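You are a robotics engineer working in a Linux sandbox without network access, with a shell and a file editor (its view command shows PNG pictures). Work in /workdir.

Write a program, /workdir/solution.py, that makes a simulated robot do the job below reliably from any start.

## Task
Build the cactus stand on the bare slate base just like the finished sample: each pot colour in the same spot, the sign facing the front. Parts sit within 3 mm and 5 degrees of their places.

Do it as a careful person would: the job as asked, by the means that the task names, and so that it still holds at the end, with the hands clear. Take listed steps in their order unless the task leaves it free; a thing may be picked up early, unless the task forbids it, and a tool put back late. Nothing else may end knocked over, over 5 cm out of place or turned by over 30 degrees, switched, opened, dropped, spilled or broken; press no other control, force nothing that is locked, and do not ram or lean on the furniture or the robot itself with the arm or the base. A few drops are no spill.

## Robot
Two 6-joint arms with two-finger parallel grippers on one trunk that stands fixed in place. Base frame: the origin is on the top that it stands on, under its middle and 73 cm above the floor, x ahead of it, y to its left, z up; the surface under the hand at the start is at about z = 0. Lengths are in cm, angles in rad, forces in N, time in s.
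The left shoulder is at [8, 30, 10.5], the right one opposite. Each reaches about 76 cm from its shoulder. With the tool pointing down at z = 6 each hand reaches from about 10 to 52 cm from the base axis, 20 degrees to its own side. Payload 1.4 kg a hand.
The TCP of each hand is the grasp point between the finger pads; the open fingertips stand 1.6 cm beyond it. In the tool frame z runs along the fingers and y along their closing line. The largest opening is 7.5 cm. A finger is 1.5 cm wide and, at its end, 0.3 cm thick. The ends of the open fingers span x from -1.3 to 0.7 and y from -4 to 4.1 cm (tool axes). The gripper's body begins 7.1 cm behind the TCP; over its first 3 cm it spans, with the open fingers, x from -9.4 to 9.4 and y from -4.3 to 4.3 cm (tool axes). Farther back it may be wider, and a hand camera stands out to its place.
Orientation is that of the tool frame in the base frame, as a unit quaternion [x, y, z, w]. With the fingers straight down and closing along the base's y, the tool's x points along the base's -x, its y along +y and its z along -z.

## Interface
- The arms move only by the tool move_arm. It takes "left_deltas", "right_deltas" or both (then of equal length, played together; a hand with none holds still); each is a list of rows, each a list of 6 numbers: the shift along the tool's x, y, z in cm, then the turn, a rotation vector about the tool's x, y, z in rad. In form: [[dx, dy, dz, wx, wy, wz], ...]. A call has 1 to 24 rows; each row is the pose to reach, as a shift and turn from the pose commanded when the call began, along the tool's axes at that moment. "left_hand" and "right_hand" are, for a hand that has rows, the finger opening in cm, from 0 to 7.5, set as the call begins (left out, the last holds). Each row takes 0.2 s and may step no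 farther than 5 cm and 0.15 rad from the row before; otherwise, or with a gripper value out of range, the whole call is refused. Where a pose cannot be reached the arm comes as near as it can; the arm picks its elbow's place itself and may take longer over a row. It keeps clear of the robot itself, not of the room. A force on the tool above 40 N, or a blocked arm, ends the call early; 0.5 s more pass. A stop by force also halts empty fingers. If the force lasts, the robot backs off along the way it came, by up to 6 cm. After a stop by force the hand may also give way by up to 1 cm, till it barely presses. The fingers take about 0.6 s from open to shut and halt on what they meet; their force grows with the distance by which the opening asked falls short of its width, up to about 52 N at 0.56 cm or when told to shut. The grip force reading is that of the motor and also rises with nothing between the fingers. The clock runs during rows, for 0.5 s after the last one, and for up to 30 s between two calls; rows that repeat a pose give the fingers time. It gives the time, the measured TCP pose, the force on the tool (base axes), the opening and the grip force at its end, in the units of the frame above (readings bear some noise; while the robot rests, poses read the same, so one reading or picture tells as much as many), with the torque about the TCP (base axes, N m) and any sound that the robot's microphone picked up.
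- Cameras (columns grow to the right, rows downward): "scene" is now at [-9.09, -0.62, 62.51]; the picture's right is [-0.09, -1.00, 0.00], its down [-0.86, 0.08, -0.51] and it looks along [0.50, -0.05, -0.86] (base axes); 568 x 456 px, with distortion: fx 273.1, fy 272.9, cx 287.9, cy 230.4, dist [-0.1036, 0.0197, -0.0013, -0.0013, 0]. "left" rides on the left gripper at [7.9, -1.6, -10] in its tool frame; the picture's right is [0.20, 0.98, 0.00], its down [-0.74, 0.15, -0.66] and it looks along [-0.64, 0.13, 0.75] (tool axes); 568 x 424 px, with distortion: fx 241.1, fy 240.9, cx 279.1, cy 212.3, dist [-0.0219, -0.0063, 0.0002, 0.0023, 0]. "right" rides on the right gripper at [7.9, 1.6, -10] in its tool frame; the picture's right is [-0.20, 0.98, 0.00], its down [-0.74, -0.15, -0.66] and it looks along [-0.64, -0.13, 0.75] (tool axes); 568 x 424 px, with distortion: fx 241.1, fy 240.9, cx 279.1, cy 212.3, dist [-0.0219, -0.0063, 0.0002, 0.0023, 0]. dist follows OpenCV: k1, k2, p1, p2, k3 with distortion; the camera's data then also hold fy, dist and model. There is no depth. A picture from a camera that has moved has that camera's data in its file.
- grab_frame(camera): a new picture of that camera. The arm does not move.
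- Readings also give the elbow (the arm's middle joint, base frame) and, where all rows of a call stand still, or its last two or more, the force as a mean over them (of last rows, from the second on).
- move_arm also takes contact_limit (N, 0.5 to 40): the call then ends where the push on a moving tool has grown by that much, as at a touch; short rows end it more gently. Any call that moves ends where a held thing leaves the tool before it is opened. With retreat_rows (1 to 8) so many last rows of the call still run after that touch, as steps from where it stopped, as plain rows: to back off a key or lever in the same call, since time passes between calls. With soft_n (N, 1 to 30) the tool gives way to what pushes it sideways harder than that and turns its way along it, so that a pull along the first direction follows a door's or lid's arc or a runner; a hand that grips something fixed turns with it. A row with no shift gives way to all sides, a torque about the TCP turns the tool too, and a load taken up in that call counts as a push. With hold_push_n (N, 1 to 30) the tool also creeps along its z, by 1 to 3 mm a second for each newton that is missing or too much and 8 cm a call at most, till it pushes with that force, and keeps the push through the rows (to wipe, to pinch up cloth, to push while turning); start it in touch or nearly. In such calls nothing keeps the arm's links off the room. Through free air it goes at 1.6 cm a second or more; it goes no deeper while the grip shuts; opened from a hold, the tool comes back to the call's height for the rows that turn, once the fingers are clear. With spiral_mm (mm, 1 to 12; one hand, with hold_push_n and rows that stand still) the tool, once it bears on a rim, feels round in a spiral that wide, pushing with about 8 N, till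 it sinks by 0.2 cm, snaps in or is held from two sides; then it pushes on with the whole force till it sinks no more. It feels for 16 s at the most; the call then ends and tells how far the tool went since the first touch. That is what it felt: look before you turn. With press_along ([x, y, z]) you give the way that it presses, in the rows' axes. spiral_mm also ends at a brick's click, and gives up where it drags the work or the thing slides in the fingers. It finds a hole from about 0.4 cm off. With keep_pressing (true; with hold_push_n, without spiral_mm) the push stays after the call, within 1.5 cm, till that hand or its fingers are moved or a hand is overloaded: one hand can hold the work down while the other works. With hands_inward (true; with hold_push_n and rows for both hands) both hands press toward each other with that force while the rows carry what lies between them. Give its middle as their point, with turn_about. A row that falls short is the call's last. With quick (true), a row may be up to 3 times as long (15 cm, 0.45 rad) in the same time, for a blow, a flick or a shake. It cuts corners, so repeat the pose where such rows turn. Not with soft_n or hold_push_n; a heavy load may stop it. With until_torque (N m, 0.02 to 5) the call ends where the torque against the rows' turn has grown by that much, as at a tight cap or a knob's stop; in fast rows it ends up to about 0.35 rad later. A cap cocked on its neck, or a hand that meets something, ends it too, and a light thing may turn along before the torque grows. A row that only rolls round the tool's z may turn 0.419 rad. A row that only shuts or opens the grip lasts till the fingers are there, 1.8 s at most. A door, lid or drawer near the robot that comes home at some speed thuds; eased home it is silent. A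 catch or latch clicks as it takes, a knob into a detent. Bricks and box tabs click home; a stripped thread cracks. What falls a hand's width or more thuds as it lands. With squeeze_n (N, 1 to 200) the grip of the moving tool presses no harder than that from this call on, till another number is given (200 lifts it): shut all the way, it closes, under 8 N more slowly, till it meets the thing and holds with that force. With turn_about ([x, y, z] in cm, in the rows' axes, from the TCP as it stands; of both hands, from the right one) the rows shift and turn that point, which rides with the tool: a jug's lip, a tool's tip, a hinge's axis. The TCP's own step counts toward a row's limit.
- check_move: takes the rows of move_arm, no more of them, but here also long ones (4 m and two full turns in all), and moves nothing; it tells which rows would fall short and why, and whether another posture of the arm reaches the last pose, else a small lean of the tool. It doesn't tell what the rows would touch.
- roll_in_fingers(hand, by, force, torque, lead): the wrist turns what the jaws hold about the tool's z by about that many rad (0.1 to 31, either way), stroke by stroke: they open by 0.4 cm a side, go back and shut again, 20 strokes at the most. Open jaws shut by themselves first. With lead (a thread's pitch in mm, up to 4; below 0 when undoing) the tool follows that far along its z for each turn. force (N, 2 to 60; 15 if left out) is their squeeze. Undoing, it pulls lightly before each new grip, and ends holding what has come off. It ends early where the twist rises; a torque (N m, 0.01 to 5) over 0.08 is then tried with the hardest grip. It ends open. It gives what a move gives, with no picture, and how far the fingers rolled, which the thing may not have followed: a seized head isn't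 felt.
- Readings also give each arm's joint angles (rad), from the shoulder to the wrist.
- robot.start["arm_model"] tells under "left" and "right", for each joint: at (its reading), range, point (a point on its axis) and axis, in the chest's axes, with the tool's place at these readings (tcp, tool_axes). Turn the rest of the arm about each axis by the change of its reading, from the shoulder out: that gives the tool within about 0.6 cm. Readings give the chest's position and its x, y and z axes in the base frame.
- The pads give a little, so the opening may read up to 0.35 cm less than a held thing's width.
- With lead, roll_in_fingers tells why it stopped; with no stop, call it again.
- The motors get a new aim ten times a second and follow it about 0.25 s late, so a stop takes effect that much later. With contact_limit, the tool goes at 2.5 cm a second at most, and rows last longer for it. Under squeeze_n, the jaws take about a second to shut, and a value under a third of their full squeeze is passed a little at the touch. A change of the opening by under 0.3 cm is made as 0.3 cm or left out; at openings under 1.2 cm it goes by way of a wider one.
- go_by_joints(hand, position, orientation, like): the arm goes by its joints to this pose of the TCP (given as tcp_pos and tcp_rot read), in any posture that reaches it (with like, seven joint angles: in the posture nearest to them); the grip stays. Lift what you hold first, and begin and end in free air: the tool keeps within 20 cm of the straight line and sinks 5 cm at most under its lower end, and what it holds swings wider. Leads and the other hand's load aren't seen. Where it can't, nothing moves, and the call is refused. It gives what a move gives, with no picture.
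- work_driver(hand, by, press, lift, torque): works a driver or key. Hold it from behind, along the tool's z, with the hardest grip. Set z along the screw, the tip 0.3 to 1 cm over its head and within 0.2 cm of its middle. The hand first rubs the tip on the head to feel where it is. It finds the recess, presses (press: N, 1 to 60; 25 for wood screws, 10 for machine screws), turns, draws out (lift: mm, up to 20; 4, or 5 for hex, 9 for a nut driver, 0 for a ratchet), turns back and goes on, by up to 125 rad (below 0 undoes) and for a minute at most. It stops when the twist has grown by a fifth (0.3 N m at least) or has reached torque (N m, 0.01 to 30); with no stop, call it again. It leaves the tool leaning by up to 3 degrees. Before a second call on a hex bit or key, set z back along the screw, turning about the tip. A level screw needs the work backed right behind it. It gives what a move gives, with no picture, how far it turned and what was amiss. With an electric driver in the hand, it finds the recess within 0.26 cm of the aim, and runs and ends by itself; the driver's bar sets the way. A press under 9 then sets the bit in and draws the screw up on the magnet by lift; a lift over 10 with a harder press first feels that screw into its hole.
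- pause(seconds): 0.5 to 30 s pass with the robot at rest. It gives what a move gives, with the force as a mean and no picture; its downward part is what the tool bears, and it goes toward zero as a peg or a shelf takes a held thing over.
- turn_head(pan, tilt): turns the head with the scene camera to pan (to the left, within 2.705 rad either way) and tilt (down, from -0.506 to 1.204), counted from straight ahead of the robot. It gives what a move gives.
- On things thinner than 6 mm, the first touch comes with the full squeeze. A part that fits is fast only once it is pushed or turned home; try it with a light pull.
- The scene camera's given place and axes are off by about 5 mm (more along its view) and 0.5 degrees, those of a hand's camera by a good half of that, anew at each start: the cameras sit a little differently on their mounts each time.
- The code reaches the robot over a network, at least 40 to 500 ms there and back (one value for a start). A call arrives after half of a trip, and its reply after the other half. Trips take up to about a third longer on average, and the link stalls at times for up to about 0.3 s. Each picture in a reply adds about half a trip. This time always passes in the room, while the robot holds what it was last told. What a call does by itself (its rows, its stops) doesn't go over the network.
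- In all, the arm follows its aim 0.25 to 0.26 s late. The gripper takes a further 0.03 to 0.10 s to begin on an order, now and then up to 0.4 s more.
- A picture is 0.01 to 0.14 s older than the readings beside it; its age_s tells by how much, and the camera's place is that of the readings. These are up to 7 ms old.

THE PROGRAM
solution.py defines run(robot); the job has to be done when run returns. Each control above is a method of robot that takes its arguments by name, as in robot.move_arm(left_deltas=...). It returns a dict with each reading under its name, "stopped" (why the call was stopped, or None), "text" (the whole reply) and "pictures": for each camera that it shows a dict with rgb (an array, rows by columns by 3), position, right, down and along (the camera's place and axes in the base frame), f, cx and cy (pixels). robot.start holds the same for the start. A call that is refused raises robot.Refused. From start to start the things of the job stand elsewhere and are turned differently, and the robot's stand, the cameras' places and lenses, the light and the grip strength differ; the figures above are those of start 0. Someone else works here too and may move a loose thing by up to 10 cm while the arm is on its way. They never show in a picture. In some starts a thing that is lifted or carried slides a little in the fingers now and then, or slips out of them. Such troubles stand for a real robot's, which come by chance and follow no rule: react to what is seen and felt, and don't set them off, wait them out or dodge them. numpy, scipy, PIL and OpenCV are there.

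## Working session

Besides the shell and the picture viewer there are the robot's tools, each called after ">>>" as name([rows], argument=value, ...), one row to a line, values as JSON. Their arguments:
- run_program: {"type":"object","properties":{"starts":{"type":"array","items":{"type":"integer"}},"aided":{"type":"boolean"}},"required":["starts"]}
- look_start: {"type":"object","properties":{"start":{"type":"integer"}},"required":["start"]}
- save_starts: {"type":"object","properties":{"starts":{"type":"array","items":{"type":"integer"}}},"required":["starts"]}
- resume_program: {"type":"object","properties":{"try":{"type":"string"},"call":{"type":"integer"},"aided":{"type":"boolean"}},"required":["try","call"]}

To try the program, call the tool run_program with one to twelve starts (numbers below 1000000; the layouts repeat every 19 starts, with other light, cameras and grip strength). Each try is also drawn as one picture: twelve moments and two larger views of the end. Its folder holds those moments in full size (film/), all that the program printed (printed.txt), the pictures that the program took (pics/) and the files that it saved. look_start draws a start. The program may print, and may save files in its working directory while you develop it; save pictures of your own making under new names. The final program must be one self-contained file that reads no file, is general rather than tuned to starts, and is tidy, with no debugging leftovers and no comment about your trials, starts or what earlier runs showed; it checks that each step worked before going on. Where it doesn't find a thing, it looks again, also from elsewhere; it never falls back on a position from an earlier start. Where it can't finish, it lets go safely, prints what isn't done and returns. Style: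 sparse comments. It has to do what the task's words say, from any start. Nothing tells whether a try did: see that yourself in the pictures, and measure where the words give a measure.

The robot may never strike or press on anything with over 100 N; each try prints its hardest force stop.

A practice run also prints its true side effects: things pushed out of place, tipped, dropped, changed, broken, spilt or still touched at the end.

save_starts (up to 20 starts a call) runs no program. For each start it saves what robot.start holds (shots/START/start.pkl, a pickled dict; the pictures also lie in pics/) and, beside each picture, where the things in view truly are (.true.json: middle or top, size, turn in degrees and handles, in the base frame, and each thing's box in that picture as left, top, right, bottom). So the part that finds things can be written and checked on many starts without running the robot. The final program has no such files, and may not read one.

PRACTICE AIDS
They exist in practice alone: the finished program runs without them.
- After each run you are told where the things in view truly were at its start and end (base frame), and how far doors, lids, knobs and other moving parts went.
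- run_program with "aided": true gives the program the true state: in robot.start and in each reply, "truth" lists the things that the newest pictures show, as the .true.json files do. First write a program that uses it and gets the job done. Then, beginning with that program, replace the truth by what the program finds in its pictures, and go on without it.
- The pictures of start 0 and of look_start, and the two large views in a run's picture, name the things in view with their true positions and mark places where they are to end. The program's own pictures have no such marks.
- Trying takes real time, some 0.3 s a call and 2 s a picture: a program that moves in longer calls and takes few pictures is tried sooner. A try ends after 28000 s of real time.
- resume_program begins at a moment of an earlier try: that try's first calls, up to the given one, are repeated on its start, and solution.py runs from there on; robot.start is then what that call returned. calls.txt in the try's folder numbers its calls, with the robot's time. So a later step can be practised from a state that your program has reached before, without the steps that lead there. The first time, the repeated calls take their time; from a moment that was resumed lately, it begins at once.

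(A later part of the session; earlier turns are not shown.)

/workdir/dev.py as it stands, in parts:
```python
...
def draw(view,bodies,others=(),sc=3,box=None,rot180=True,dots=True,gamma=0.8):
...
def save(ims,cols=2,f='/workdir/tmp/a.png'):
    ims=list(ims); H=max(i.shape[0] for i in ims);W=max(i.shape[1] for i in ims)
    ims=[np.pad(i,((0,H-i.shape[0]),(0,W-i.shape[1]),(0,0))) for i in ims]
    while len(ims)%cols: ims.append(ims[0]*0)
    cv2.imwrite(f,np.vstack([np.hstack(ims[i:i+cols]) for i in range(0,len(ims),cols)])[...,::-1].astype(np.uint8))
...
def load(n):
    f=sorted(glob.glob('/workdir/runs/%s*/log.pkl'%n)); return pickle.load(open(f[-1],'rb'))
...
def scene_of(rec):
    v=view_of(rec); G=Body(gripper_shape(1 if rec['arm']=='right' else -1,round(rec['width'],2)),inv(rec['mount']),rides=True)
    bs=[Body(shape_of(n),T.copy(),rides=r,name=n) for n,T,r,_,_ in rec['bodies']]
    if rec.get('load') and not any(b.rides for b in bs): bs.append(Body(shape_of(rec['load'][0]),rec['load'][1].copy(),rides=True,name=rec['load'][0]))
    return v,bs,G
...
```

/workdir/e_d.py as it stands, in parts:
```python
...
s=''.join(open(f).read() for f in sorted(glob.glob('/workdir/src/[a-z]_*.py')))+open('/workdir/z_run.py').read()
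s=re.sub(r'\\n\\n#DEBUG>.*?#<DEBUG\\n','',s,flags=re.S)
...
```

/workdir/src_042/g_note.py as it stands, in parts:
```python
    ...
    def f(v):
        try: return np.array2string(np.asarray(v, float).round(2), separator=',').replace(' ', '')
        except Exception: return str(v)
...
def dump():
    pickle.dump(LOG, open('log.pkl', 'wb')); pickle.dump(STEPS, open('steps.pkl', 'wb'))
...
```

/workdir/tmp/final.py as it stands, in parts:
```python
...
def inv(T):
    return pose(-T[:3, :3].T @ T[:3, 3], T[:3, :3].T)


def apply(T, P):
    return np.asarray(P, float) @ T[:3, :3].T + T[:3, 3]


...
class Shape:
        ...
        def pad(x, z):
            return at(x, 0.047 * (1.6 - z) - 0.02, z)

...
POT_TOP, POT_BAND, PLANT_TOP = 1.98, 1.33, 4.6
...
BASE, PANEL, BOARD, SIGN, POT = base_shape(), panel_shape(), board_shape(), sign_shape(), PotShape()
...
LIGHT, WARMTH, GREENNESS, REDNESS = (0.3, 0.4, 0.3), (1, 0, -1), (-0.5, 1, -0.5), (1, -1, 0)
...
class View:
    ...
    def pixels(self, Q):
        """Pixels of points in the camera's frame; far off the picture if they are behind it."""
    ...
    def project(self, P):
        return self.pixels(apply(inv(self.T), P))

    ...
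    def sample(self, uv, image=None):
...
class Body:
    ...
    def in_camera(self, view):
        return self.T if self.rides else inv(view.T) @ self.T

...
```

```bash
cd /workdir && head -75 runs/042_start196/log.txt | grep -v calibrate | cut -c1-260; echo; grep -v "calibrate\|settle" runs/042_start198/log.txt | head -60 | cut -c1-220
```

```text
0 survey  things=[('panel 1', 44.7, 9.5, 2), ('panel 2', 44.8, 4.5, 2), ('rack', 44.8, 7.0, 2), ('holder', 41.5, -7.5, -1), ('sign', 41.5, -7.5, -1), ('base', 31.1, -8.4, -9), ('sample', 45.8, -34.5, -12), ('board 3', 13.5, -8.8, -18), ('board 4', 10.2, 7.8, 8
9 stayed  score=0.95 d=[-0.,-0.01,0.,-0.,-0.,-0.06]
18 stayed  score=0.93 d=[0.01,-0.,0.,-0.,-0.,0.01]
19 sample r score=0.99 d=[0.18,-0.01,-0.26,-0.01,0.01,0.] tints=[[2.19,0.12,0.29],
[1.81,-0.14,-0.27],
[2.34,-0.03,-0.08],
[1.93,0.5,0.64],
[2.02,-0.7,-0.53],
[2.13,0.63,0.06]]
20 inspect pot 6 r score=0.88 d=[0.02,-0.28,0.05] tint=[1.95,0.3,0.64] planted=0.49
21 inspect pot 7 r score=0.88 d=[-0.15,0.15,-0.17] tint=[1.74,-0.4,-0.31] planted=0.46
22 inspect pot 9 r score=0.86 d=[0.09,-0.52,-0.03] tint=[2.17,-0.3,-0.12] planted=0.39
23 inspect pot 11 r score=0.78 d=[0.16,-0.05,0.05] tint=[2.22,-0.07,-0.07] planted=0.41
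24 inspect pot 8 r score=0.93 d=[-0.42,0.29,-0.06] tint=[2.38,0.72,0.08] planted=0.43
25 inspect pot 10 r score=0.91 d=[-0.31,0.13,0.13] tint=[2.52,0.12,0.36] planted=0.69
26 part panel 1 l score=0.79 d=[0.29,0.07,-0.24,-0.78,-0.01,-0.92] n=242.
27 part sign r score=0.98 d=[0.11,0.21,-0.04,0.1,0.01,1.54] n=185.
28 snapshot 91 panel_1 
29 plan ('panel', 1) panel 1 l cost=0.38 lean=20. turn=0.
30 part panel 1 l score=0.8 d=[0.07,0.07,0.02,0.77,0.11,-1.39] n=276.
31 part panel 1 l score=0.81 d=[-0.11,-0.04,0.05,0.04,0.05,-0.04] n=247.
32 settle l k=1. e=[0.13,-0.02,0.08,-0.13,-0.22,-0.15]
33 part panel 1 l score=0.76 d=[0.01,0.03,-0.03,0.13,0.03,0.13] n=215.
34 settle l k=0. e=[0.2,0.01,-0.25,-0.,-0.19,-0.01]
35 grip l w=0.33 e=[0.21,0.01,-0.25,-0.,-0.19,-0.01] f=[-1.1,0.5,-0.7]
36 load l score=0.86 loose=0.1 d=[-0.,0.01,0.,-0.05,0.01,-0.04] n=113. w=0.33
37 load l score=0.89 loose=0.1 d=[0.,0.01,0.,-0.02,-0.,-0.08] n=119. w=0.33
38 stand l score=1. d=[-0.08,0.08,-0.06,0.09,0.11,-0.15] sd=[0.05,0.04,0.04] lean=[]
39 aside r score=0.79 all=[1.3,1.3] s2=0.91 d=[0.02,0.,-0.1,0.,-0.08,-0.] sd=[0.03,0.02,0.03] n=212.
40 snapshot 114 hover 
41 load l score=0.85 loose=0.1 d=[0.,0.02,0.,0.03,0.02,-0.1] n=119. w=0.33
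42 stand l score=0.99 d=[-0.05,-0.03,0.12,0.,-0.16,-0.1] sd=[0.03,0.02,0.02] lean=[]
43 aside r score=0.84 all=[1.37,1.38] s2=0.82 d=[0.05,0.,0.15,0.02,-0.19,-0.02] sd=[0.03,0.02,0.03] n=217.
44 settle l k=0. e=[0.28,-0.41,0.06,-0.71,-0.69,-0.1]
45 settle l k=3. e=[0.04,-0.01,0.08,0.08,-0.3,-0.05]
46 load l score=0.89 loose=0.1 d=[-0.,0.02,-0.,0.03,-0.,-0.13] n=114. w=0.33
47 stand l score=0.92 d=[0.17,-0.13,-0.02,-0.13,-0.25,0.03] sd=[0.04,0.02,0.02] lean=[]
48 aside r score=0.82 all=[1.36,1.36] s2=0.88 d=[-0.05,0.,0.04,0.,0.16,-0.03] sd=[0.03,0.02,0.03] n=212.
49 settle l k=0. e=[0.26,-0.14,0.02,-0.03,-0.7,0.03]
50 settle l k=7. e=[0.,-0.02,0.15,0.08,-0.3,-0.29]
51 load l score=0.88 loose=0.1 d=[-0.,0.01,-0.,-0.01,-0.01,-0.08] n=117. w=0.33
52 stand l score=0.98 d=[0.03,-0.06,-0.01,-0.17,-0.06,-0.13] sd=[0.04,0.02,0.02] lean=[]
53 aside r score=0.85 all=[1.37,1.38] s2=0.83 d=[-0.,-0.,-0.1,-0.01,-0.01,-0.02] sd=[0.03,0.02,0.03] n=210.
54 settle l k=0. e=[0.05,-0.06,0.23,-0.02,-0.33,-0.47]
55 settle l k=8. e=[-0.07,-0.,0.09,0.11,-0.01,0.01]
56 aligned l e=[0.11,-0.04,0.98,-0.35,-0.24,-0.01] f=[0.1,0.2,0.1]
57 tap l e=[0.09,-0.02,0.8,-0.22,-0.09,0.02] f=[-2.8,2.6,3.2]
58 tap l e=[0.07,-0.,0.68,-0.1,0.03,0.02] f=[-3.,3.1,5.]
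59 tap l e=[0.01,0.06,0.61,0.03,0.17,0.02] f=[-3.2,3.8,8.1]
60 load l score=0.89 loose=0.1 d=[0.,0.01,0.,0.04,0.,-0.12] n=120. w=0.33
61 stand l score=1. d=[0.02,0.13,0.08,0.04,0.07,0.2] sd=[0.04,0.02,0.02] lean=[]
62 aside r score=0.81 all=[1.33,1.33] s2=0.83 d=[0.01,0.,-0.02,-0.01,-0.21,-0.02] sd=[0.03,0.02,0.03] n=211.
63 settle l k=0. e=[0.15,0.08,0.17,-0.22,-0.02,0.32]
64 settle l k=2. e=[0.01,-0.,0.17,-0.5,0.37,0.15]
65 load l score=0.88 loose=0.1 d=[0.,0.01,0.,0.03,0.02,-0.12] n=118. w=0.33
66 stand l score=0.99 d=[0.02,-0.06,-0.01,-0.05,-0.05,0.05] sd=[0.04,0.02,0.02] lean=[]
67 aside r score=0.85 all=[1.39,1.39] s2=0.91 d=[-0.02,0.,0.09,-0.,0.08,-0.01] sd=[0.03,0.02,0.03] n=208.
68 settle l k=0. e=[0.05,-0.06,0.06,-0.55,0.23,0.19]
69 settle l k=3. e=[0.05,-0.02,0.05,-0.39,0.23,-0.25]

0 survey  things=[('panel 1', 43.7, 14.0, 2), ('panel 2', 43.8, 9.0, 2), ('rack', 43.8, 11.5, 2), ('holder', 40.8, -2.8, -1), ('sign', 40.8, -2.8, -1), ('base', 29.7, -6.1, -3), ('sample', 51.0, -22.0, 15), ('board 3', 1
9 stayed  score=0.98 d=[0.,-0.,-0.,0.,0.,-0.06]
18 stayed  score=0.99 d=[-0.,-0.01,-0.,0.,0.,-0.03]
19 sample r score=0.97 d=[0.05,-0.37,-0.14,-0.,0.01,-0.] tints=[[2.42,0.2,0.38],
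[1.92,-0.04,-0.13],
[2.57,0.03,-0.04],
[2.07,0.65,0.78],
[2.22,-0.65,-0.51],
[2.26,0.74,0.1]]
20 inspect pot 6 r score=0.88 d=[0.15,-0.56,-0.03] tint=[2.04,0.41,0.63] planted=0.63
21 inspect pot 8 r score=0.85 d=[-0.02,-0.23,-0.02] tint=[2.17,0.45,0.09] planted=0.43
22 inspect pot 9 r score=0.8 d=[-0.17,-0.39,0.25] tint=[2.36,0.38,0.47] planted=0.37
23 inspect pot 10 r score=0.84 d=[0.1,-0.68,0.01] tint=[2.09,-0.49,-0.26] planted=0.24
24 inspect pot 13 r score=0.29 d=[-0.53,-0.39,0.14] tint=[2.61,0.13,0.05] planted=0.01
25 inspect pot 7 r score=0.88 d=[-0.4,-0.51,-0.09] tint=[1.93,-0.27,-0.21] planted=0.43
26 inspect pot 11 r score=0.8 d=[0.13,-0.84,0.02] tint=[2.33,-0.09,-0.1] planted=0.33
27 inspect pot 12 r score=0.18 d=[0.36,-0.53,0.39] tint=[2.11,0.11,-0.28] planted=-0.18
28 part panel 1 l score=0.65 d=[0.79,-3.91,-0.28,2.18,0.09,-1.34] n=289.
29 part sign r score=0.87 d=[0.39,0.,0.11,-0.07,-0.05,0.83] n=196.
30 snapshot 89 panel_1 
31 plan ('panel', 1) panel 1 l cost=0.85 lean=27. turn=0.
32 part panel 1 l score=0.89 d=[-0.1,-0.81,0.1,-2.32,0.01,-0.62] n=284.
33 part panel 1 l score=0.82 d=[-0.01,0.1,0.09,-0.03,0.12,-0.11] n=283.
35 part panel 1 l score=0.81 d=[-0.11,-0.02,-0.02,0.03,-0.08,-0.02] n=234.
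37 grip l w=0.34 e=[0.12,-0.03,-0.08,-0.26,-0.61,-0.18] f=[-0.3,0.8,0.8]
38 load l score=0.89 loose=0.1 d=[0.,-0.04,0.,-0.18,-0.01,0.26] n=111. w=0.34
39 load l score=0.87 loose=0.1 d=[0.01,-0.03,0.,-0.1,-0.02,0.23] n=114. w=0.34
40 stand l score=1. d=[0.15,0.21,-0.06,0.02,0.24,0.53] sd=[0.04,0.04,0.04] lean=[]
41 aside r score=0.89 all=[1.42,1.42] s2=0.92 d=[0.17,0.,-0.04,0.,-0.23,0.01] sd=[0.02,0.02,0.02] n=251.
42 snapshot 114 hover 
43 load l score=0.83 loose=0.1 d=[-0.,-0.02,-0.,-0.07,-0.02,0.11] n=112. w=0.34
44 stand l score=1. d=[-0.2,-0.29,0.07,-0.27,-0.04,-0.49] sd=[0.03,0.02,0.03] lean=[]
45 aside r score=0.8 all=[1.31,1.3] s2=0.86 d=[-0.04,0.,0.11,0.,-0.02,-0.] sd=[0.03,0.02,0.03] n=250.
48 load l score=0.8 loose=0.1 d=[-0.,-0.02,-0.,-0.06,-0.03,0.13] n=112. w=0.34
49 stand l score=1. d=[0.06,-0.03,0.03,-0.17,-0.12,-0.01] sd=[0.04,0.03,0.03] lean=[]
50 aside r score=0.76 all=[1.24,1.25] s2=0.81 d=[-0.03,0.,0.05,0.02,-0.09,0.01] sd=[0.03,0.02,0.03] n=246.
53 load l score=0.82 loose=0.1 d=[-0.,-0.02,-0.01,-0.01,-0.04,0.19] n=112. w=0.34
54 stand l score=1. d=[-0.02,0.01,-0.08,0.07,0.07,0.05] sd=[0.04,0.03,0.03] lean=[]
55 aside r score=0.76 all=[1.24,1.25] s2=0.82 d=[0.02,0.,0.05,0.01,-0.07,-0.] sd=[0.03,0.02,0.03] n=244.
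58 aligned l e=[-0.,-0.02,1.26,-0.25,0.06,-0.04] f=[-0.5,0.,0.3]
59 tap l e=[-0.03,0.04,0.24,0.69,0.73,-0.07] f=[0.,0.7,0.6]
60 load l score=0.86 loose=0.1 d=[0.,-0.02,-0.,0.01,-0.02,0.14] n=98. w=0.34
61 stand l score=1. d=[-0.08,0.1,-0.18,-0.13,0.47,0.13] sd=[0.03,0.02,0.02] lean=[]
62 aside r score=0.74 all=[1.23,1.23] s2=0.83 d=[-0.02,0.,-0.08,0.,0.26,-0.01] sd=[0.03,0.02,0.03] n=238.
63 press l e=[0.05,0.02,0.05,0.76,0.28,-0.2] f=[0.1,-1.9,9.2]
64 stand l score=0.82 d=[0.22,-0.21,0.23,0.24,-0.53,-0.24] sd=[0.04,0.04,0.04] lean=[-0.01]
65 placed panel 1 l ok=1. score=0.73 d=[-0.02,-0.01,-0.01,-0.14,0.52,-0.09] n=307.
66 snapshot 154 panel_-1 
67 plan ('panel', -1) panel 2 l cost=0.49 lean=20. turn=0.
68 part panel 2 l score=0.15 d=[0.07,-0.54,-0.,0.81,0.01,-0.11] n=137.
69 TROUBLE the panel 2 isn't where it was 
70 snapshot 157 trouble 
71 survey  things=[('panel 2', 44.7, 5.1, 1), ('rack', 44.6, 7.6, 1), ('holder', 41.1, -2.8, 0), ('sign', 41.1, -2.8, 0), ('base', 29.8, -6.3, -3), ('sample', 51.1, -22.3, 15), ('pot 6', 22.7, -17.3, 0), ('pot 7', 36.9, 
72 part panel 2 l score=0.21 d=[-0.34,-0.29,-0.04,0.48,-0.11,-0.91] n=260.
73 part panel 2 l score=0.45 d=[-1.39,-0.07,-0.03,0.56,0.32,-1.75] n=301.
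74 part panel 2 l score=0.13 d=[-0.41,-0.57,0.03,-0.11,-0.02,0.79] n=253.
75 plan ('panel', -1) panel 2 r cost=1.24 lean=34. turn=0.
76 part panel 2 r score=0.32 d=[0.07,2.44,0.02,-0.22,0.01,-1.25] n=133.
77 TROUBLE the panel 2 isn't where it was 
78 snapshot 179 trouble 
```

```bash
cd /workdir && sed -n '/def pot_tint/,/^$/p' src/*.py && python - <<'EOF'
from dev import *
L=load('042_start196')
ims=[]
for i in (19,21,22,23):
    v,bs,G=scene_of(L[i])
    for b in [x for x in bs if x.shape is POT]:
        c=v.pixels(apply(b.in_camera(v),[(0,0,1.8)]))[0]; sc=6; half=170
        im=draw(v,[b],[G],sc=sc,rot180=False,dots=False,gamma=1)
        x,y=(c*sc).astype(int); im=np.pad(im,((half,half),(half,half),(0,0)))[y:y+2*half,x:x+2*half][::-1,::-1].copy(); cv2.putText(im,str(i),(5,20),0,.7,(255,255,0),2); ims.append(im)
save(ims,5)
EOF
```

```text
def pot_tint(view, pot):
    """The colour of a pot's near wall, as numbers that lie close together for pots of one colour."""
    eye = inv(pot.in_camera(view))[:3, 3]
    P = [(r * np.cos(a), r * np.sin(a), z) for a in np.arctan2(eye[1], eye[0]) + np.linspace(-0.7, 0.7, 7)
         for r, z in ((0.8, 0.8), (0.83, 1.0), (1.0, 1.5), (1.0, 1.65))]
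    colour = np.log(view.sample(view.project(apply(pot.in_room(view), P))) + 12)
    return np.median(colour @ np.array([LIGHT, WARMTH, REDNESS]).T, 0) * [0.5, 0.7, 1]
```

View /workdir/tmp/a.png

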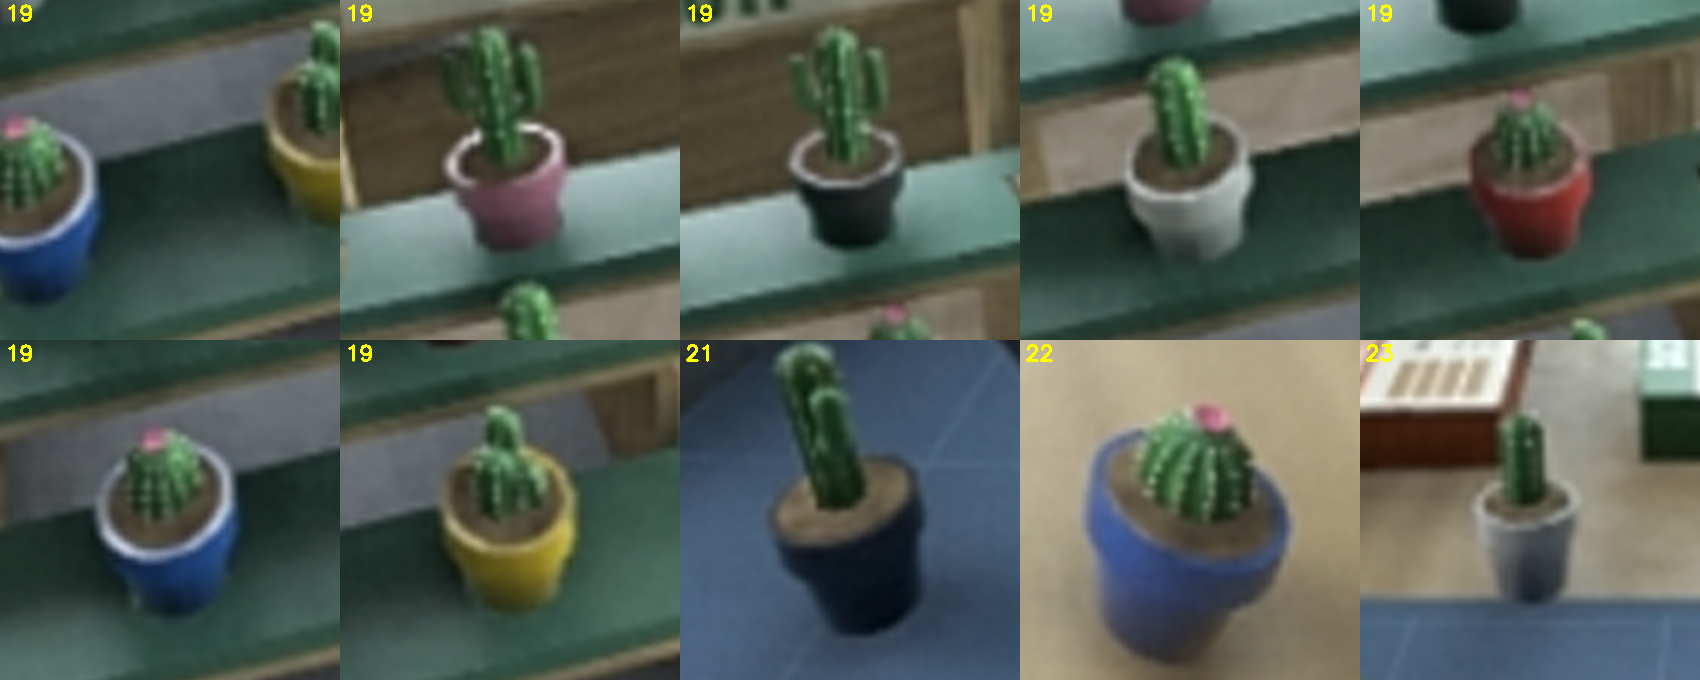

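```bash
cd /workdir && ls runs/042_start196 | head -20; cat > t60.py <<'EOF'
from dev import *
ROWS=((0.76,0.55),(0.8,0.8),(0.83,1.0),(1.0,1.45),(1.0,1.55),(1.0,1.65),(1.01,1.78))
def raw(v,pot):
    eye=inv(pot.in_camera(v))[:3,3]; f=np.arctan2(eye[1],eye[0])
    P=np.array([[(r*np.cos(a),r*np.sin(a),z) for a in f+np.linspace(-.9,.9,9)] for r,z in ROWS]+[[(.72*np.cos(a),.72*np.sin(a),POT_TOP-.1) for a in f+np.linspace(-1.2,1.2,9)]])
    return v.sample(v.project(apply(pot.T,P.reshape(-1,3)))).reshape(-1,9,3), np.degrees(np.arctan2(eye[2]-1.5,np.hypot(*eye[:2]))), np.linalg.norm(eye)
out={}
for d in sorted(glob.glob('runs/0[234]*')):
    if not os.path.exists(d+'/log.pkl'): continue
    try: L=pickle.load(open(d+'/log.pkl','rb'))
    except Exception as e: print(d,e); continue
    S=[r for r in L if r['tag']=='sample']
    if not S: continue
    v,bs,G=scene_of(S[-1]); rec=dict(sample=[raw(v,b) for b in bs[1:]],st=np.array(S[-1]['kw']['tints']),loose=[],arm=S[-1]['arm'],more={})
    for r in L:
        if r['tag'].startswith('inspect') and r['kw']['score']>.5:
            v,bs,G=scene_of(r); rec['loose'].append((r['tag'][8:],raw(v,bs[0]),np.array(r['kw']['tint']),r['arm'],bs[0].T[:2,3]))
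        if r['tag'].startswith('part pot') and r['kw']['score']>.5:
            v,bs,G=scene_of(r); rec['more'].setdefault(r['tag'][5:],[]).append(raw(v,bs[0]))
    out[d[5:]]=rec; print(d,len(rec['loose']),end='; ',flush=True)
pickle.dump(out,open('tmp/tints.pkl','wb'))
EOF
timeout 570 python t60.py
```

```text
calls.txt
film
film.png
log.pkl
log.txt
pics
printed.txt
snap_091_panel_1.pkl
snap_114_hover.pkl
snap_172_panel_-1.pkl
snap_199_hover.pkl
snap_230_board_0.pkl
snap_255_hover.pkl
snap_279_board_1.pkl
snap_291_trouble.pkl
snap_316_hover.pkl
snap_345_board_2.pkl
snap_362_hover.pkl
snap_383_pot_2_1.pkl
snap_408_hover.pklTraceback (most recent call last):
  File "/workdir/t60.py", line 14, in <module>
    v,bs,G=scene_of(S[-1]); rec=dict(sample=[raw(v,b) for b in bs[1:]],st=np.array(S[-1]['kw']['tints']),loose=[],arm=S[-1]['arm'],more={})
                                                                                   ~~~~~~~~~~~^^^^^^^^^
KeyError: 'tints'
```

```bash
cd /workdir && ls runs | cut -c1-3 | uniq -c | tr '\n' ' '; sed -i "s#runs/0\[234\]\*#runs/0[34]*#" t60.py && timeout 570 python t60.py
```

```text
      1 002       1 003       1 004       1 005       1 006       1 007       3 008       1 009       1 010       1 011       1 012       1 013       1 014       1 015       1 016       1 017       1 018       1 019       1 020       1 021       1 022       1 023      10 024      12 037      12 038      12 039       4 040      12 041      12 042 runs/037_start133 7; runs/037_start135 6; runs/037_start136 7; runs/037_start138 6; runs/037_start139 6; runs/037_start140 6; runs/037_start141 6; runs/037_start144 7; runs/037_start146 6; runs/037_start147 6; runs/037_start148 6; runs/037_start150 7; runs/038_start134 6; runs/038_start137 7; runs/038_start138 6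; runs/038_start142 6; runs/038_start143 6; runs/038_start145 6; runs/038_start149 6; runs/038_start151 6; runs/038_start152 6; runs/038_start157 6; runs/038_start163 6; runs/038_start169 6; runs/040_start171 6; runs/040_start179 7; runs/040_start180 6; runs/040_start182 6; runs/041_start183 6; runs/041_start184 6; runs/041_start185 6; runs/041_start186 6; runs/041_start187 6; runs/041_start188 9; runs/041_start189 6; runs/041_start190 6; runs/041_start191 6; runs/041_start192 10; runs/041_start193 6; runs/041_start194 7; runs/042_start188 7; runs/042_start192 6; runs/042_start195 6; runs/042_start196 6; runs/042_start197 7; runs/042_start198 6; runs/042_start199 6; runs/042_start200 6; runs/042_start201 8; runs/042_start202 6; runs/042_start203 6; runs/042_start204 6; 
```

```bash
cd /workdir && cat > t61.py <<'EOF'
from dev import *
import json
D=pickle.load(open('tmp/tints.pkl','rb'))
ORDER=['pink','black','white','red','blue','yellow']
TR={}
for k in range(19):
    t=json.load(open(f'shots/{k}/pics/000_scene.true.json'))['things']; TR[k]={x['name'].split('-')[0]:np.array(x['centre'][:2]) for x in t if 'potted' in x['name']}
TR[17].setdefault('pink',np.array([13.2,-37.8]))
data={}
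for run,rec in D.items():
    k=int(run.split('start')[1])%19; lo=rec['loose'][:6]
    a,b=linear_sum_assignment(cdist([TR[k].get(c,(99,99)) for c in ORDER],[l[4] for l in lo]))
    d=np.array([np.linalg.norm(TR[k].get(ORDER[i],(99,99))-lo[j][4]) for i,j in zip(a,b)])
    if (d>2).sum()>1: print('odd',run,d.round(1)); continue
    data[run]=(rec['sample'],[lo[j][1] for j in b],[rec['more'].get(lo[j][0],[]) for j in b])
perms=np.array(list(itertools.permutations(range(6))))
def margins(f,verbose=True,name=''):
    out=[]
    for run,(S,Lo,_) in data.items():
        A,B=np.array([f(s[0]) for s in S]),np.array([f(l[0]) for l in Lo])
        C=cdist(A,B)**2; tot=C[np.arange(6),perms].sum(1); j=1+tot[1:].argmin(); sw=np.flatnonzero(perms[j]!=np.arange(6))
        # margin: normalised projection for worst pair
        m=[((A[i]-A[k])@(B[i]-B[k])/np.linalg.norm(A[i]-A[k])/np.linalg.norm(B[i]-B[k]),np.linalg.norm(B[i]-B[k])/np.linalg.norm(A[i]-A[k]),i,k) for i in range(6) for k in range(i)]
        w=min(m,key=lambda x:x[0]*min(x[1],1)); out.append((w[0]*min(w[1],1),tot[j]/tot[0],run,ORDER[w[2]],ORDER[w[3]]))
    out.sort(); print(name,'ratio min %.2f'%min(o[1] for o in out),' '.join('%.2f %s %s/%s|'%(o[0],o[2][-3:],o[3],o[4]) for o in out[:5]),'median %.2f'%out[len(out)//2][0])
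if __name__=='__main__':
    M=np.array([LIGHT,WARMTH,REDNESS]).T
    margins(lambda r:np.median(np.log(r[[1,2,4,5],1:8].reshape(-1,3)+12)@M,0)*[.5,.7,1],name='old')
    for rows in ([1,2,4,5],[3,4,5],[4,5,6]):
      for off in (12,40,100,1000):
        for wl in (.5,1):
            margins(lambda r:np.median(np.log(r[rows,1:8].reshape(-1,3)+off)@M,0)*[wl,.7,1],name=f'{rows} {off} {wl}')
EOF
python t61.py
```

```text
odd 040_start182 [2.  2.3 2.  1.8 2.3 1.9]
old ratio min 0.96 -0.03 196 blue/black| 0.25 189 red/black| 0.26 197 blue/black| 0.28 191 blue/black| 0.31 171 yellow/pink| median 0.60
[1, 2, 4, 5] 12 0.5 ratio min 0.96 -0.03 196 blue/black| 0.25 189 red/black| 0.26 197 blue/black| 0.28 191 blue/black| 0.31 171 yellow/pink| median 0.60
[1, 2, 4, 5] 12 1 ratio min 0.85 -0.16 202 white/pink| -0.15 145 white/pink| -0.08 183 white/pink| 0.07 196 white/pink| 0.12 150 red/pink| median 0.49
[1, 2, 4, 5] 40 0.5 ratio min 1.21 0.15 196 blue/black| 0.20 189 red/pink| 0.24 184 yellow/pink| 0.30 142 yellow/pink| 0.31 171 yellow/pink| median 0.59
[1, 2, 4, 5] 40 1 ratio min 0.85 -0.16 202 white/pink| -0.12 145 white/pink| -0.07 183 white/pink| 0.09 196 white/pink| 0.12 150 red/pink| median 0.51
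[1, 2, 4, 5] 100 0.5 ratio min 1.08 0.08 189 red/pink| 0.19 184 yellow/pink| 0.23 198 red/pink| 0.25 171 yellow/pink| 0.27 196 blue/black| median 0.58
[1, 2, 4, 5] 100 1 ratio min 0.87 -0.15 202 white/pink| -0.08 145 white/pink| -0.05 183 white/pink| 0.10 184 yellow/pink| 0.11 196 white/pink| median 0.47
[1, 2, 4, 5] 1000 0.5 ratio min 0.93 -0.08 189 red/pink| 0.06 147 yellow/pink| 0.10 198 red/pink| 0.12 184 yellow/pink| 0.13 143 red/pink| median 0.47
[1, 2, 4, 5] 1000 1 ratio min 0.91 -0.13 202 white/pink| -0.00 147 yellow/pink| 0.01 183 white/pink| 0.02 145 white/pink| 0.03 184 yellow/pink| median 0.37
[3, 4, 5] 12 0.5 ratio min 1.11 0.09 198 blue/black| 0.17 196 blue/black| 0.21 145 white/pink| 0.22 191 blue/black| 0.29 197 blue/black| median 0.55
[3, 4, 5] 12 1 ratio min 0.76 -0.28 202 white/pink| -0.22 183 white/pink| -0.17 145 white/pink| -0.10 196 white/pink| 0.22 198 blue/black| median 0.53
[3, 4, 5] 40 0.5 ratio min 1.17 0.13 198 blue/black| 0.25 145 white/pink| 0.31 191 blue/black| 0.33 142 yellow/pink| 0.35 184 yellow/pink| median 0.57
[3, 4, 5] 40 1 ratio min 0.75 -0.28 202 white/pink| -0.21 183 white/pink| -0.15 145 white/pink| -0.09 196 white/pink| 0.23 184 yellow/pink| median 0.55
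[3, 4, 5] 100 0.5 ratio min 1.22 0.15 198 blue/black| 0.25 189 red/pink| 0.29 184 yellow/pink| 0.31 145 white/pink| 0.32 171 yellow/pink| median 0.58
[3, 4, 5] 100 1 ratio min 0.76 -0.26 202 white/pink| -0.19 183 white/pink| -0.13 145 white/pink| -0.08 196 white/pink| 0.16 184 yellow/pink| median 0.54
[3, 4, 5] 1000 0.5 ratio min 0.99 -0.01 189 red/pink| 0.14 198 red/pink| 0.19 184 yellow/pink| 0.21 171 yellow/pink| 0.25 142 yellow/pink| median 0.51
[3, 4, 5] 1000 1 ratio min 0.79 -0.24 202 white/pink| -0.13 183 white/pink| -0.05 145 white/pink| -0.04 196 white/pink| 0.07 184 yellow/pink| median 0.48
[4, 5, 6] 12 0.5 ratio min 1.10 0.10 198 blue/black| 0.18 145 white/pink| 0.25 197 blue/black| 0.26 196 blue/black| 0.30 191 blue/black| median 0.58
[4, 5, 6] 12 1 ratio min 0.76 -0.26 202 white/pink| -0.19 145 white/pink| -0.15 183 white/pink| -0.04 196 white/pink| 0.25 198 blue/black| median 0.55
[4, 5, 6] 40 0.5 ratio min 1.15 0.13 198 blue/black| 0.21 145 white/pink| 0.35 142 yellow/pink| 0.40 191 blue/black| 0.40 202 white/pink| median 0.55
[4, 5, 6] 40 1 ratio min 0.75 -0.25 202 white/pink| -0.18 145 white/pink| -0.14 183 white/pink| -0.04 196 white/pink| 0.25 198 blue/black| median 0.59
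[4, 5, 6] 100 0.5 ratio min 1.19 0.14 198 blue/black| 0.26 145 white/pink| 0.27 142 yellow/pink| 0.27 189 red/pink| 0.38 184 yellow/pink| median 0.59
[4, 5, 6] 100 1 ratio min 0.76 -0.25 202 white/pink| -0.16 145 white/pink| -0.12 183 white/pink| -0.03 196 white/pink| 0.23 184 yellow/pink| median 0.53
[4, 5, 6] 1000 0.5 ratio min 1.01 0.01 189 red/pink| 0.15 198 blue/black| 0.24 184 yellow/pink| 0.26 171 yellow/pink| 0.28 186 yellow/pink| median 0.56
[4, 5, 6] 1000 1 ratio min 0.80 -0.23 202 white/pink| -0.08 145 white/pink| -0.06 183 white/pink| -0.01 196 white/pink| 0.09 184 yellow/pink| median 0.48
```

```bash
cd /workdir && cat > t62.py <<'EOF'
from t61 import *
rows=[]
for run,(S,Lo,More) in data.items():
    cells=[]
    for s,l,m in zip(S,Lo,More):
        cs=[s[0],l[0]]+[x[0] for x in m[:1]]; cs+=[0*s[0]]*(3-len(cs))
        cells+= [cv2.resize(c[::-1].astype(np.uint8),(40,24),interpolation=cv2.INTER_NEAREST) for c in cs]+[np.zeros((24,8,3),np.uint8)]
    lab=np.zeros((24,40,3),np.uint8); cv2.putText(lab,run[-3:],(2,16),0,.5,(255,255,0),1)
    rows.append(np.pad(np.hstack([lab]+cells),((0,2),(0,0),(0,0))))
n=(len(rows)+1)//2
save([np.vstack(rows[:n]),np.vstack(rows[n:])],2)
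EOF
python t62.py
```

```text
odd 040_start182 [2.  2.3 2.  1.8 2.3 1.9]
```

View /workdir/tmp/a.png

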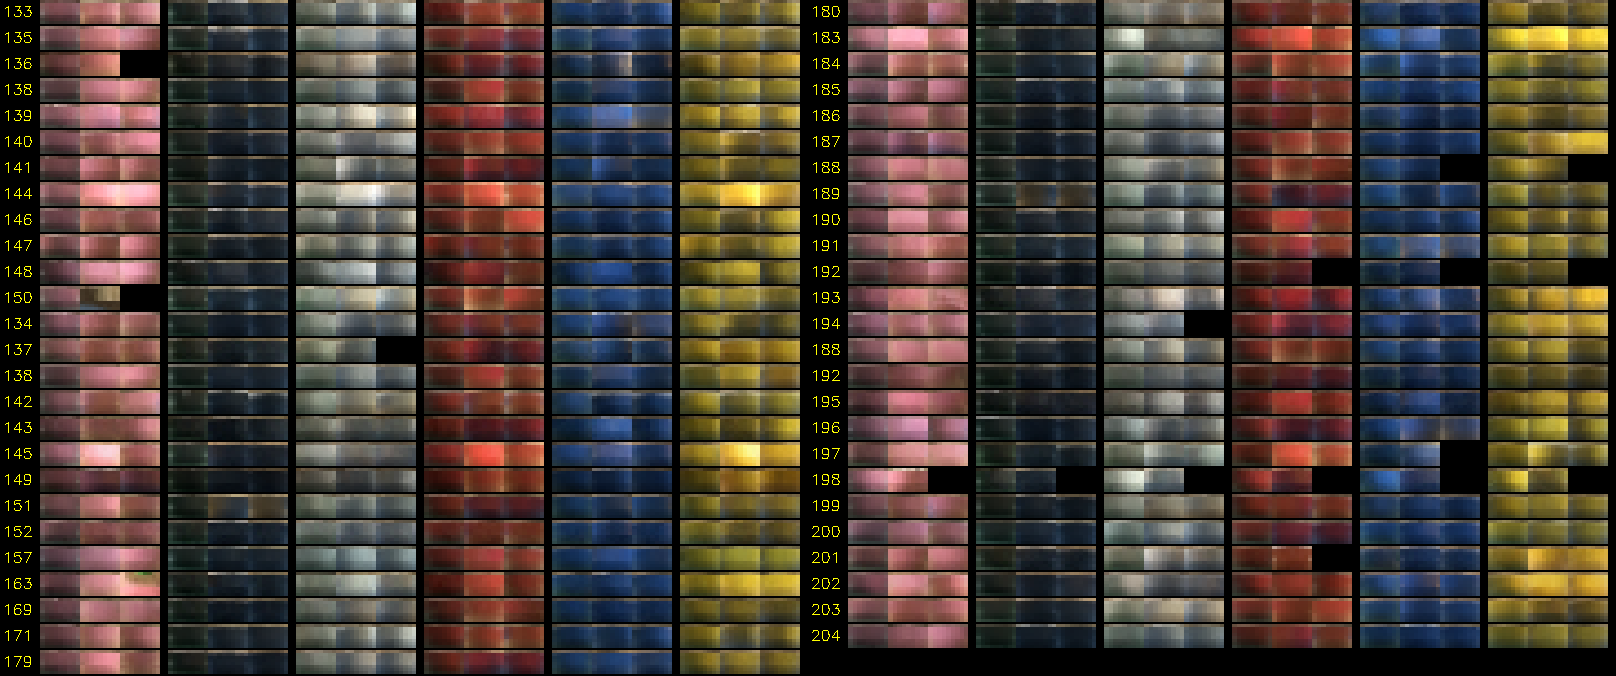

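```bash
cd /workdir && cat > t63.py <<'EOF'
from t61 import *
data.pop('037_start150')
def evalu(f,name,whiten=True,show=False):
    A=np.array([[f(s[0]) for s in S] for S,Lo,M in data.values()])
    Bs=[np.array([[f(l[0]) for l in Lo] for S,Lo,M in data.values()]),np.array([[f((m[0] if m else l)[0]) for l,m in zip(Lo,M)] for S,Lo,M in data.values()])]
    E=np.vstack([((B-A)-(B-A).mean(1,keepdims=True)).reshape(-1,A.shape[2]) for B in Bs]); C=np.cov(E.T)
    W=np.linalg.cholesky(np.linalg.inv(C)) if whiten is True else np.diag(1/np.sqrt(np.diag(C))) if whiten=='diag' else np.diag(whiten)
    out=[]
    for B in Bs:
        for run,a,b in zip(data,A@W,B@W):
            # margin in units: (swap cost - true cost)/(2*|ai-ak|^2) = projection of loose difference on sample difference
            m=[((a[i]-a[k])@(b[i]-b[k])/np.linalg.norm(a[i]-a[k]),i,k) for i in range(6) for k in range(i)]; w=min(m)
            Cc=cdist(a,b)**2; tot=Cc[np.arange(6),perms].sum(1)
            out.append((w[0],tot[1:].min()-tot[0],run[-3:],ORDER[w[1]],ORDER[w[2]]))
    out.sort(); print(name,'gap %.1f'%min(o[1] for o in out),' '.join('%.1f %s %s/%s|'%(o[0],*o[2:]) for o in out[:5]),'med %.1f'%out[len(out)//2][0], np.diag(W).round(1) if whiten is not True else '')
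    if show: print(W, np.sqrt(np.diag(C))); print((A@W).mean(0)); print((Bs[0]@W).mean(0))
M=np.array([LIGHT,WARMTH,REDNESS]).T
if __name__=='__main__':
  evalu(lambda r:np.median(np.log(r[[1,2,4,5],1:8].reshape(-1,3)+12)@M,0),'old',[.5,.7,1])
  for rows in ([1,2,4,5],[3,4,5],[2,3,4,5,6]):
    for off in (12,30,60,150):
        evalu(lambda r:np.median(np.log(r[rows,1:8].reshape(-1,3)+off)@M,0),f'log {rows} {off}')
    for off in (0,40,100):
        def f(r):
            c=r[rows,1:8].reshape(-1,3); s=c.sum(1,keepdims=True)
            return np.median(np.c_[np.log(s+30),(c@M[:,1:])/(s+off)],0)
        evalu(f,f'chroma {rows} {off}')
EOF
python t63.py
```

```text
odd 040_start182 [2.  2.3 2.  1.8 2.3 1.9]
old gap -0.1 -0.1 196 blue/black| -0.0 196 blue/black| -0.0 139 blue/black| 0.0 151 white/black| 0.1 191 blue/black| med 0.3 [0.5 0.7 1. ]
log [1, 2, 4, 5] 12 gap 10.9 0.9 196 blue/white| 0.9 196 blue/white| 1.4 139 blue/black| 1.5 189 yellow/black| 1.9 134 blue/white| med 3.8 
log [1, 2, 4, 5] 30 gap 9.6 0.9 196 blue/white| 1.0 196 blue/white| 1.7 139 blue/black| 1.9 134 blue/white| 1.9 189 yellow/black| med 3.6 
log [1, 2, 4, 5] 60 gap 10.5 1.3 196 blue/white| 1.4 196 blue/white| 2.0 202 white/black| 2.0 134 blue/white| 2.0 139 blue/black| med 3.3 
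log [1, 2, 4, 5] 150 gap 9.1 1.6 192 red/pink| 1.7 196 blue/white| 1.9 202 white/black| 2.0 196 blue/white| 2.0 136 blue/black| med 2.9 
chroma [1, 2, 4, 5] 0 gap 8.8 1.0 189 yellow/black| 1.1 151 yellow/black| 1.4 189 yellow/black| 1.4 196 blue/white| 1.4 196 blue/white| med 3.6 
chroma [1, 2, 4, 5] 40 gap 11.6 1.4 189 yellow/black| 1.5 196 blue/white| 1.6 151 yellow/black| 1.7 196 blue/white| 1.8 189 yellow/black| med 3.7 
chroma [1, 2, 4, 5] 100 gap 16.0 1.7 196 blue/white| 2.1 202 white/black| 2.1 189 yellow/black| 2.1 196 blue/white| 2.1 139 blue/white| med 3.6 
log [3, 4, 5] 12 gap 20.5 1.5 198 blue/black| 1.5 198 blue/black| 1.8 145 white/pink| 2.0 196 blue/white| 2.0 151 white/black| med 3.7 
log [3, 4, 5] 30 gap 21.0 1.7 198 blue/white| 1.7 198 blue/white| 2.1 196 blue/white| 2.1 151 white/black| 2.1 145 white/pink| med 3.7 
log [3, 4, 5] 60 gap 18.7 1.8 198 blue/white| 1.8 198 blue/white| 2.0 145 white/pink| 2.2 151 white/black| 2.3 196 blue/white| med 3.5 
log [3, 4, 5] 150 gap 12.3 1.4 145 white/pink| 1.9 149 white/black| 2.0 151 blue/black| 2.0 180 red/pink| 2.0 142 red/pink| med 3.1 
chroma [3, 4, 5] 0 gap 18.5 1.8 151 white/black| 1.9 151 white/black| 2.1 189 yellow/black| 2.3 198 blue/white| 2.3 198 blue/white| med 3.7 
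chroma [3, 4, 5] 40 gap 22.2 1.9 151 white/black| 2.3 151 white/black| 2.4 198 blue/white| 2.4 198 blue/white| 2.5 146 white/black| med 4.0 
chroma [3, 4, 5] 100 gap 24.9 2.2 151 white/black| 2.5 145 white/pink| 2.5 146 white/black| 2.6 202 white/black| 2.6 198 blue/white| med 4.0 
log [2, 3, 4, 5, 6] 12 gap 22.2 1.7 198 blue/white| 1.7 198 blue/white| 1.7 196 blue/white| 1.9 196 blue/white| 2.1 134 blue/white| med 3.9 
log [2, 3, 4, 5, 6] 30 gap 19.6 1.5 198 blue/white| 1.5 198 blue/white| 1.8 196 blue/white| 2.0 196 blue/white| 2.3 134 blue/white| med 3.8 
log [2, 3, 4, 5, 6] 60 gap 18.7 1.7 198 blue/white| 1.7 198 blue/white| 1.9 196 blue/white| 2.2 196 blue/white| 2.4 149 white/black| med 3.6 
log [2, 3, 4, 5, 6] 150 gap 12.0 2.0 192 red/pink| 2.0 145 white/pink| 2.0 149 white/black| 2.1 136 blue/black| 2.2 198 blue/white| med 3.2 
chroma [2, 3, 4, 5, 6] 0 gap 15.9 1.6 151 white/black| 1.7 189 yellow/black| 2.0 151 white/black| 2.1 189 yellow/black| 2.2 196 blue/white| med 3.9 
chroma [2, 3, 4, 5, 6] 40 gap 22.2 2.1 151 white/black| 2.1 151 white/black| 2.3 196 blue/white| 2.4 189 yellow/black| 2.4 198 blue/white| med 4.0 
chroma [2, 3, 4, 5, 6] 100 gap 23.9 2.5 151 white/black| 2.5 202 white/black| 2.5 196 blue/white| 2.6 198 blue/white| 2.6 198 blue/white| med 4.0 
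```

```bash
cd /workdir && cat > t64.py <<'EOF'
from t63 import *
for rows in ([3,4,5],[3,4,5,6],[2,3,4,5]):
  for off in (70,100,150):
    def f(r):
        c=r[rows,1:8].reshape(-1,3); s=c.sum(1,keepdims=True)+off
        return np.median(np.c_[np.log(s),(c@M[:,1:])/s],0)
    evalu(f,f'{rows} {off}',show=off==100 and rows==[3,4,5]); evalu(f,f'   diag','diag')
def f(r):
    c=r[[3,4,5],1:8].reshape(-1,3); s=c.sum(1,keepdims=True)+100
    return np.median(np.c_[np.log(s),(c@np.array([(1,0,-1),(1,-2,1)]).T)/s],0)
evalu(f,'opp',show=True); evalu(f,'oppdiag','diag')
EOF
python t64.py
```

```text
odd 040_start182 [2.  2.3 2.  1.8 2.3 1.9]
[3, 4, 5] 70 gap 21.8 2.0 151 white/black| 2.4 146 white/black| 2.4 202 white/black| 2.6 198 blue/white| 2.6 198 blue/white| med 3.9 
   diag gap 10.4 0.9 198 blue/black| 0.9 198 blue/black| 1.0 196 blue/black| 1.1 151 white/black| 1.1 191 blue/black| med 3.6 [ 5.3 19.6 43.6]
[3, 4, 5] 100 gap 22.2 2.1 151 white/black| 2.4 149 white/black| 2.4 202 white/black| 2.4 146 white/black| 2.5 145 white/pink| med 3.8 
[[  6.599   0.      0.   ]
 [-13.24   39.407   0.   ]
 [  3.339 -70.873  45.892]] [0.174 0.047 0.022]
[[37.91  -3.748  4.673]
 [34.794  1.839 -1.251]
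 [39.913  1.372 -0.437]
 [33.82  -5.159  9.306]
 [39.449 -1.973 -4.255]
 [35.473  6.395  1.968]]
[[39.664 -4.292  5.989]
 [35.855 -0.285 -1.395]
 [40.139  0.574 -0.238]
 [35.421 -6.083 10.236]
 [39.802 -2.88  -3.159]
 [36.464  5.361  2.183]]
   diag gap 10.5 1.0 198 blue/black| 1.0 198 blue/black| 1.0 196 blue/black| 1.1 151 white/black| 1.2 139 blue/black| med 3.4 [ 5.8 21.4 45.9]
[3, 4, 5] 150 gap 18.6 2.2 151 white/black| 2.2 145 white/pink| 2.2 149 white/black| 2.3 202 white/black| 2.4 146 white/black| med 3.7 
   diag gap 10.5 1.1 198 blue/black| 1.1 198 blue/black| 1.1 196 blue/black| 1.1 151 white/black| 1.2 139 blue/black| med 3.2 [ 6.5 24.1 48.9]
[3, 4, 5, 6] 70 gap 25.1 2.3 151 white/black| 2.5 151 white/black| 2.6 202 white/black| 2.6 198 blue/white| 2.6 198 blue/white| med 3.9 
   diag gap 11.1 1.0 198 blue/black| 1.0 198 blue/black| 1.1 151 white/black| 1.2 191 blue/black| 1.2 196 blue/black| med 3.7 [ 5.4 20.4 44.7]
[3, 4, 5, 6] 100 gap 23.0 2.4 151 white/black| 2.5 149 white/black| 2.5 202 white/black| 2.6 145 white/pink| 2.6 146 white/black| med 3.8 
   diag gap 11.2 1.0 198 blue/black| 1.0 198 blue/black| 1.2 151 white/black| 1.3 196 blue/black| 1.3 191 blue/black| med 3.5 [ 5.9 22.2 47.3]
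[3, 4, 5, 6] 150 gap 19.0 2.3 149 white/black| 2.3 145 white/pink| 2.4 202 white/black| 2.5 151 white/black| 2.6 146 white/black| med 3.8 
   diag gap 11.1 1.1 198 blue/black| 1.1 198 blue/black| 1.2 151 white/black| 1.3 196 blue/black| 1.5 191 blue/black| med 3.3 [ 6.6 25.  50.6]
[2, 3, 4, 5] 70 gap 21.4 2.1 151 white/black| 2.3 196 blue/white| 2.3 189 yellow/black| 2.4 151 white/black| 2.5 202 white/black| med 3.8 
   diag gap 4.0 0.3 196 blue/black| 0.5 151 white/black| 0.9 139 blue/black| 1.0 191 blue/black| 1.3 198 blue/black| med 3.5 [ 5.3 19.4 44.5]
[2, 3, 4, 5] 100 gap 21.9 2.2 151 white/black| 2.4 196 blue/white| 2.4 202 white/black| 2.4 149 white/black| 2.5 189 yellow/black| med 3.7 
   diag gap 4.9 0.4 196 blue/black| 0.7 151 white/black| 1.0 139 blue/black| 1.1 191 blue/black| 1.2 189 red/pink| med 3.4 [ 5.7 21.1 46.6]
[2, 3, 4, 5] 150 gap 18.4 2.3 149 white/black| 2.4 151 white/black| 2.4 202 white/black| 2.5 196 blue/white| 2.6 137 white/black| med 3.6 
   diag gap 6.1 0.6 196 blue/black| 0.8 151 white/black| 0.9 189 red/pink| 1.0 139 blue/black| 1.3 191 blue/black| med 3.2 [ 6.5 23.7 49.8]
opp gap 22.2 2.1 151 white/black| 2.4 146 white/black| 2.4 149 white/black| 2.4 202 white/black| 2.7 198 blue/white| med 3.8 
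[[  6.603   0.      0.   ]
 [-11.453  23.326   0.   ]
 [  2.215  16.68   38.674]] [0.174 0.047 0.026]
[[38.006  3.977  4.459]
 [34.784 -0.94  -2.051]
 [39.917 -0.209 -1.441]
 [33.964  8.327  6.663]
 [39.461 -4.551  1.173]
 [35.442  3.033 -5.917]]
[[39.776  5.183  5.214]
 [35.869 -1.434  0.024]
 [40.156 -0.131 -0.587]
 [35.581  9.076  7.696]
 [39.832 -3.615  2.265]
 [36.442  3.046 -4.922]]
oppdiag gap 13.1 1.4 151 white/black| 1.8 151 white/black| 1.9 139 blue/black| 1.9 180 red/pink| 2.0 142 red/pink| med 3.3 [ 5.8 21.4 38.7]
```

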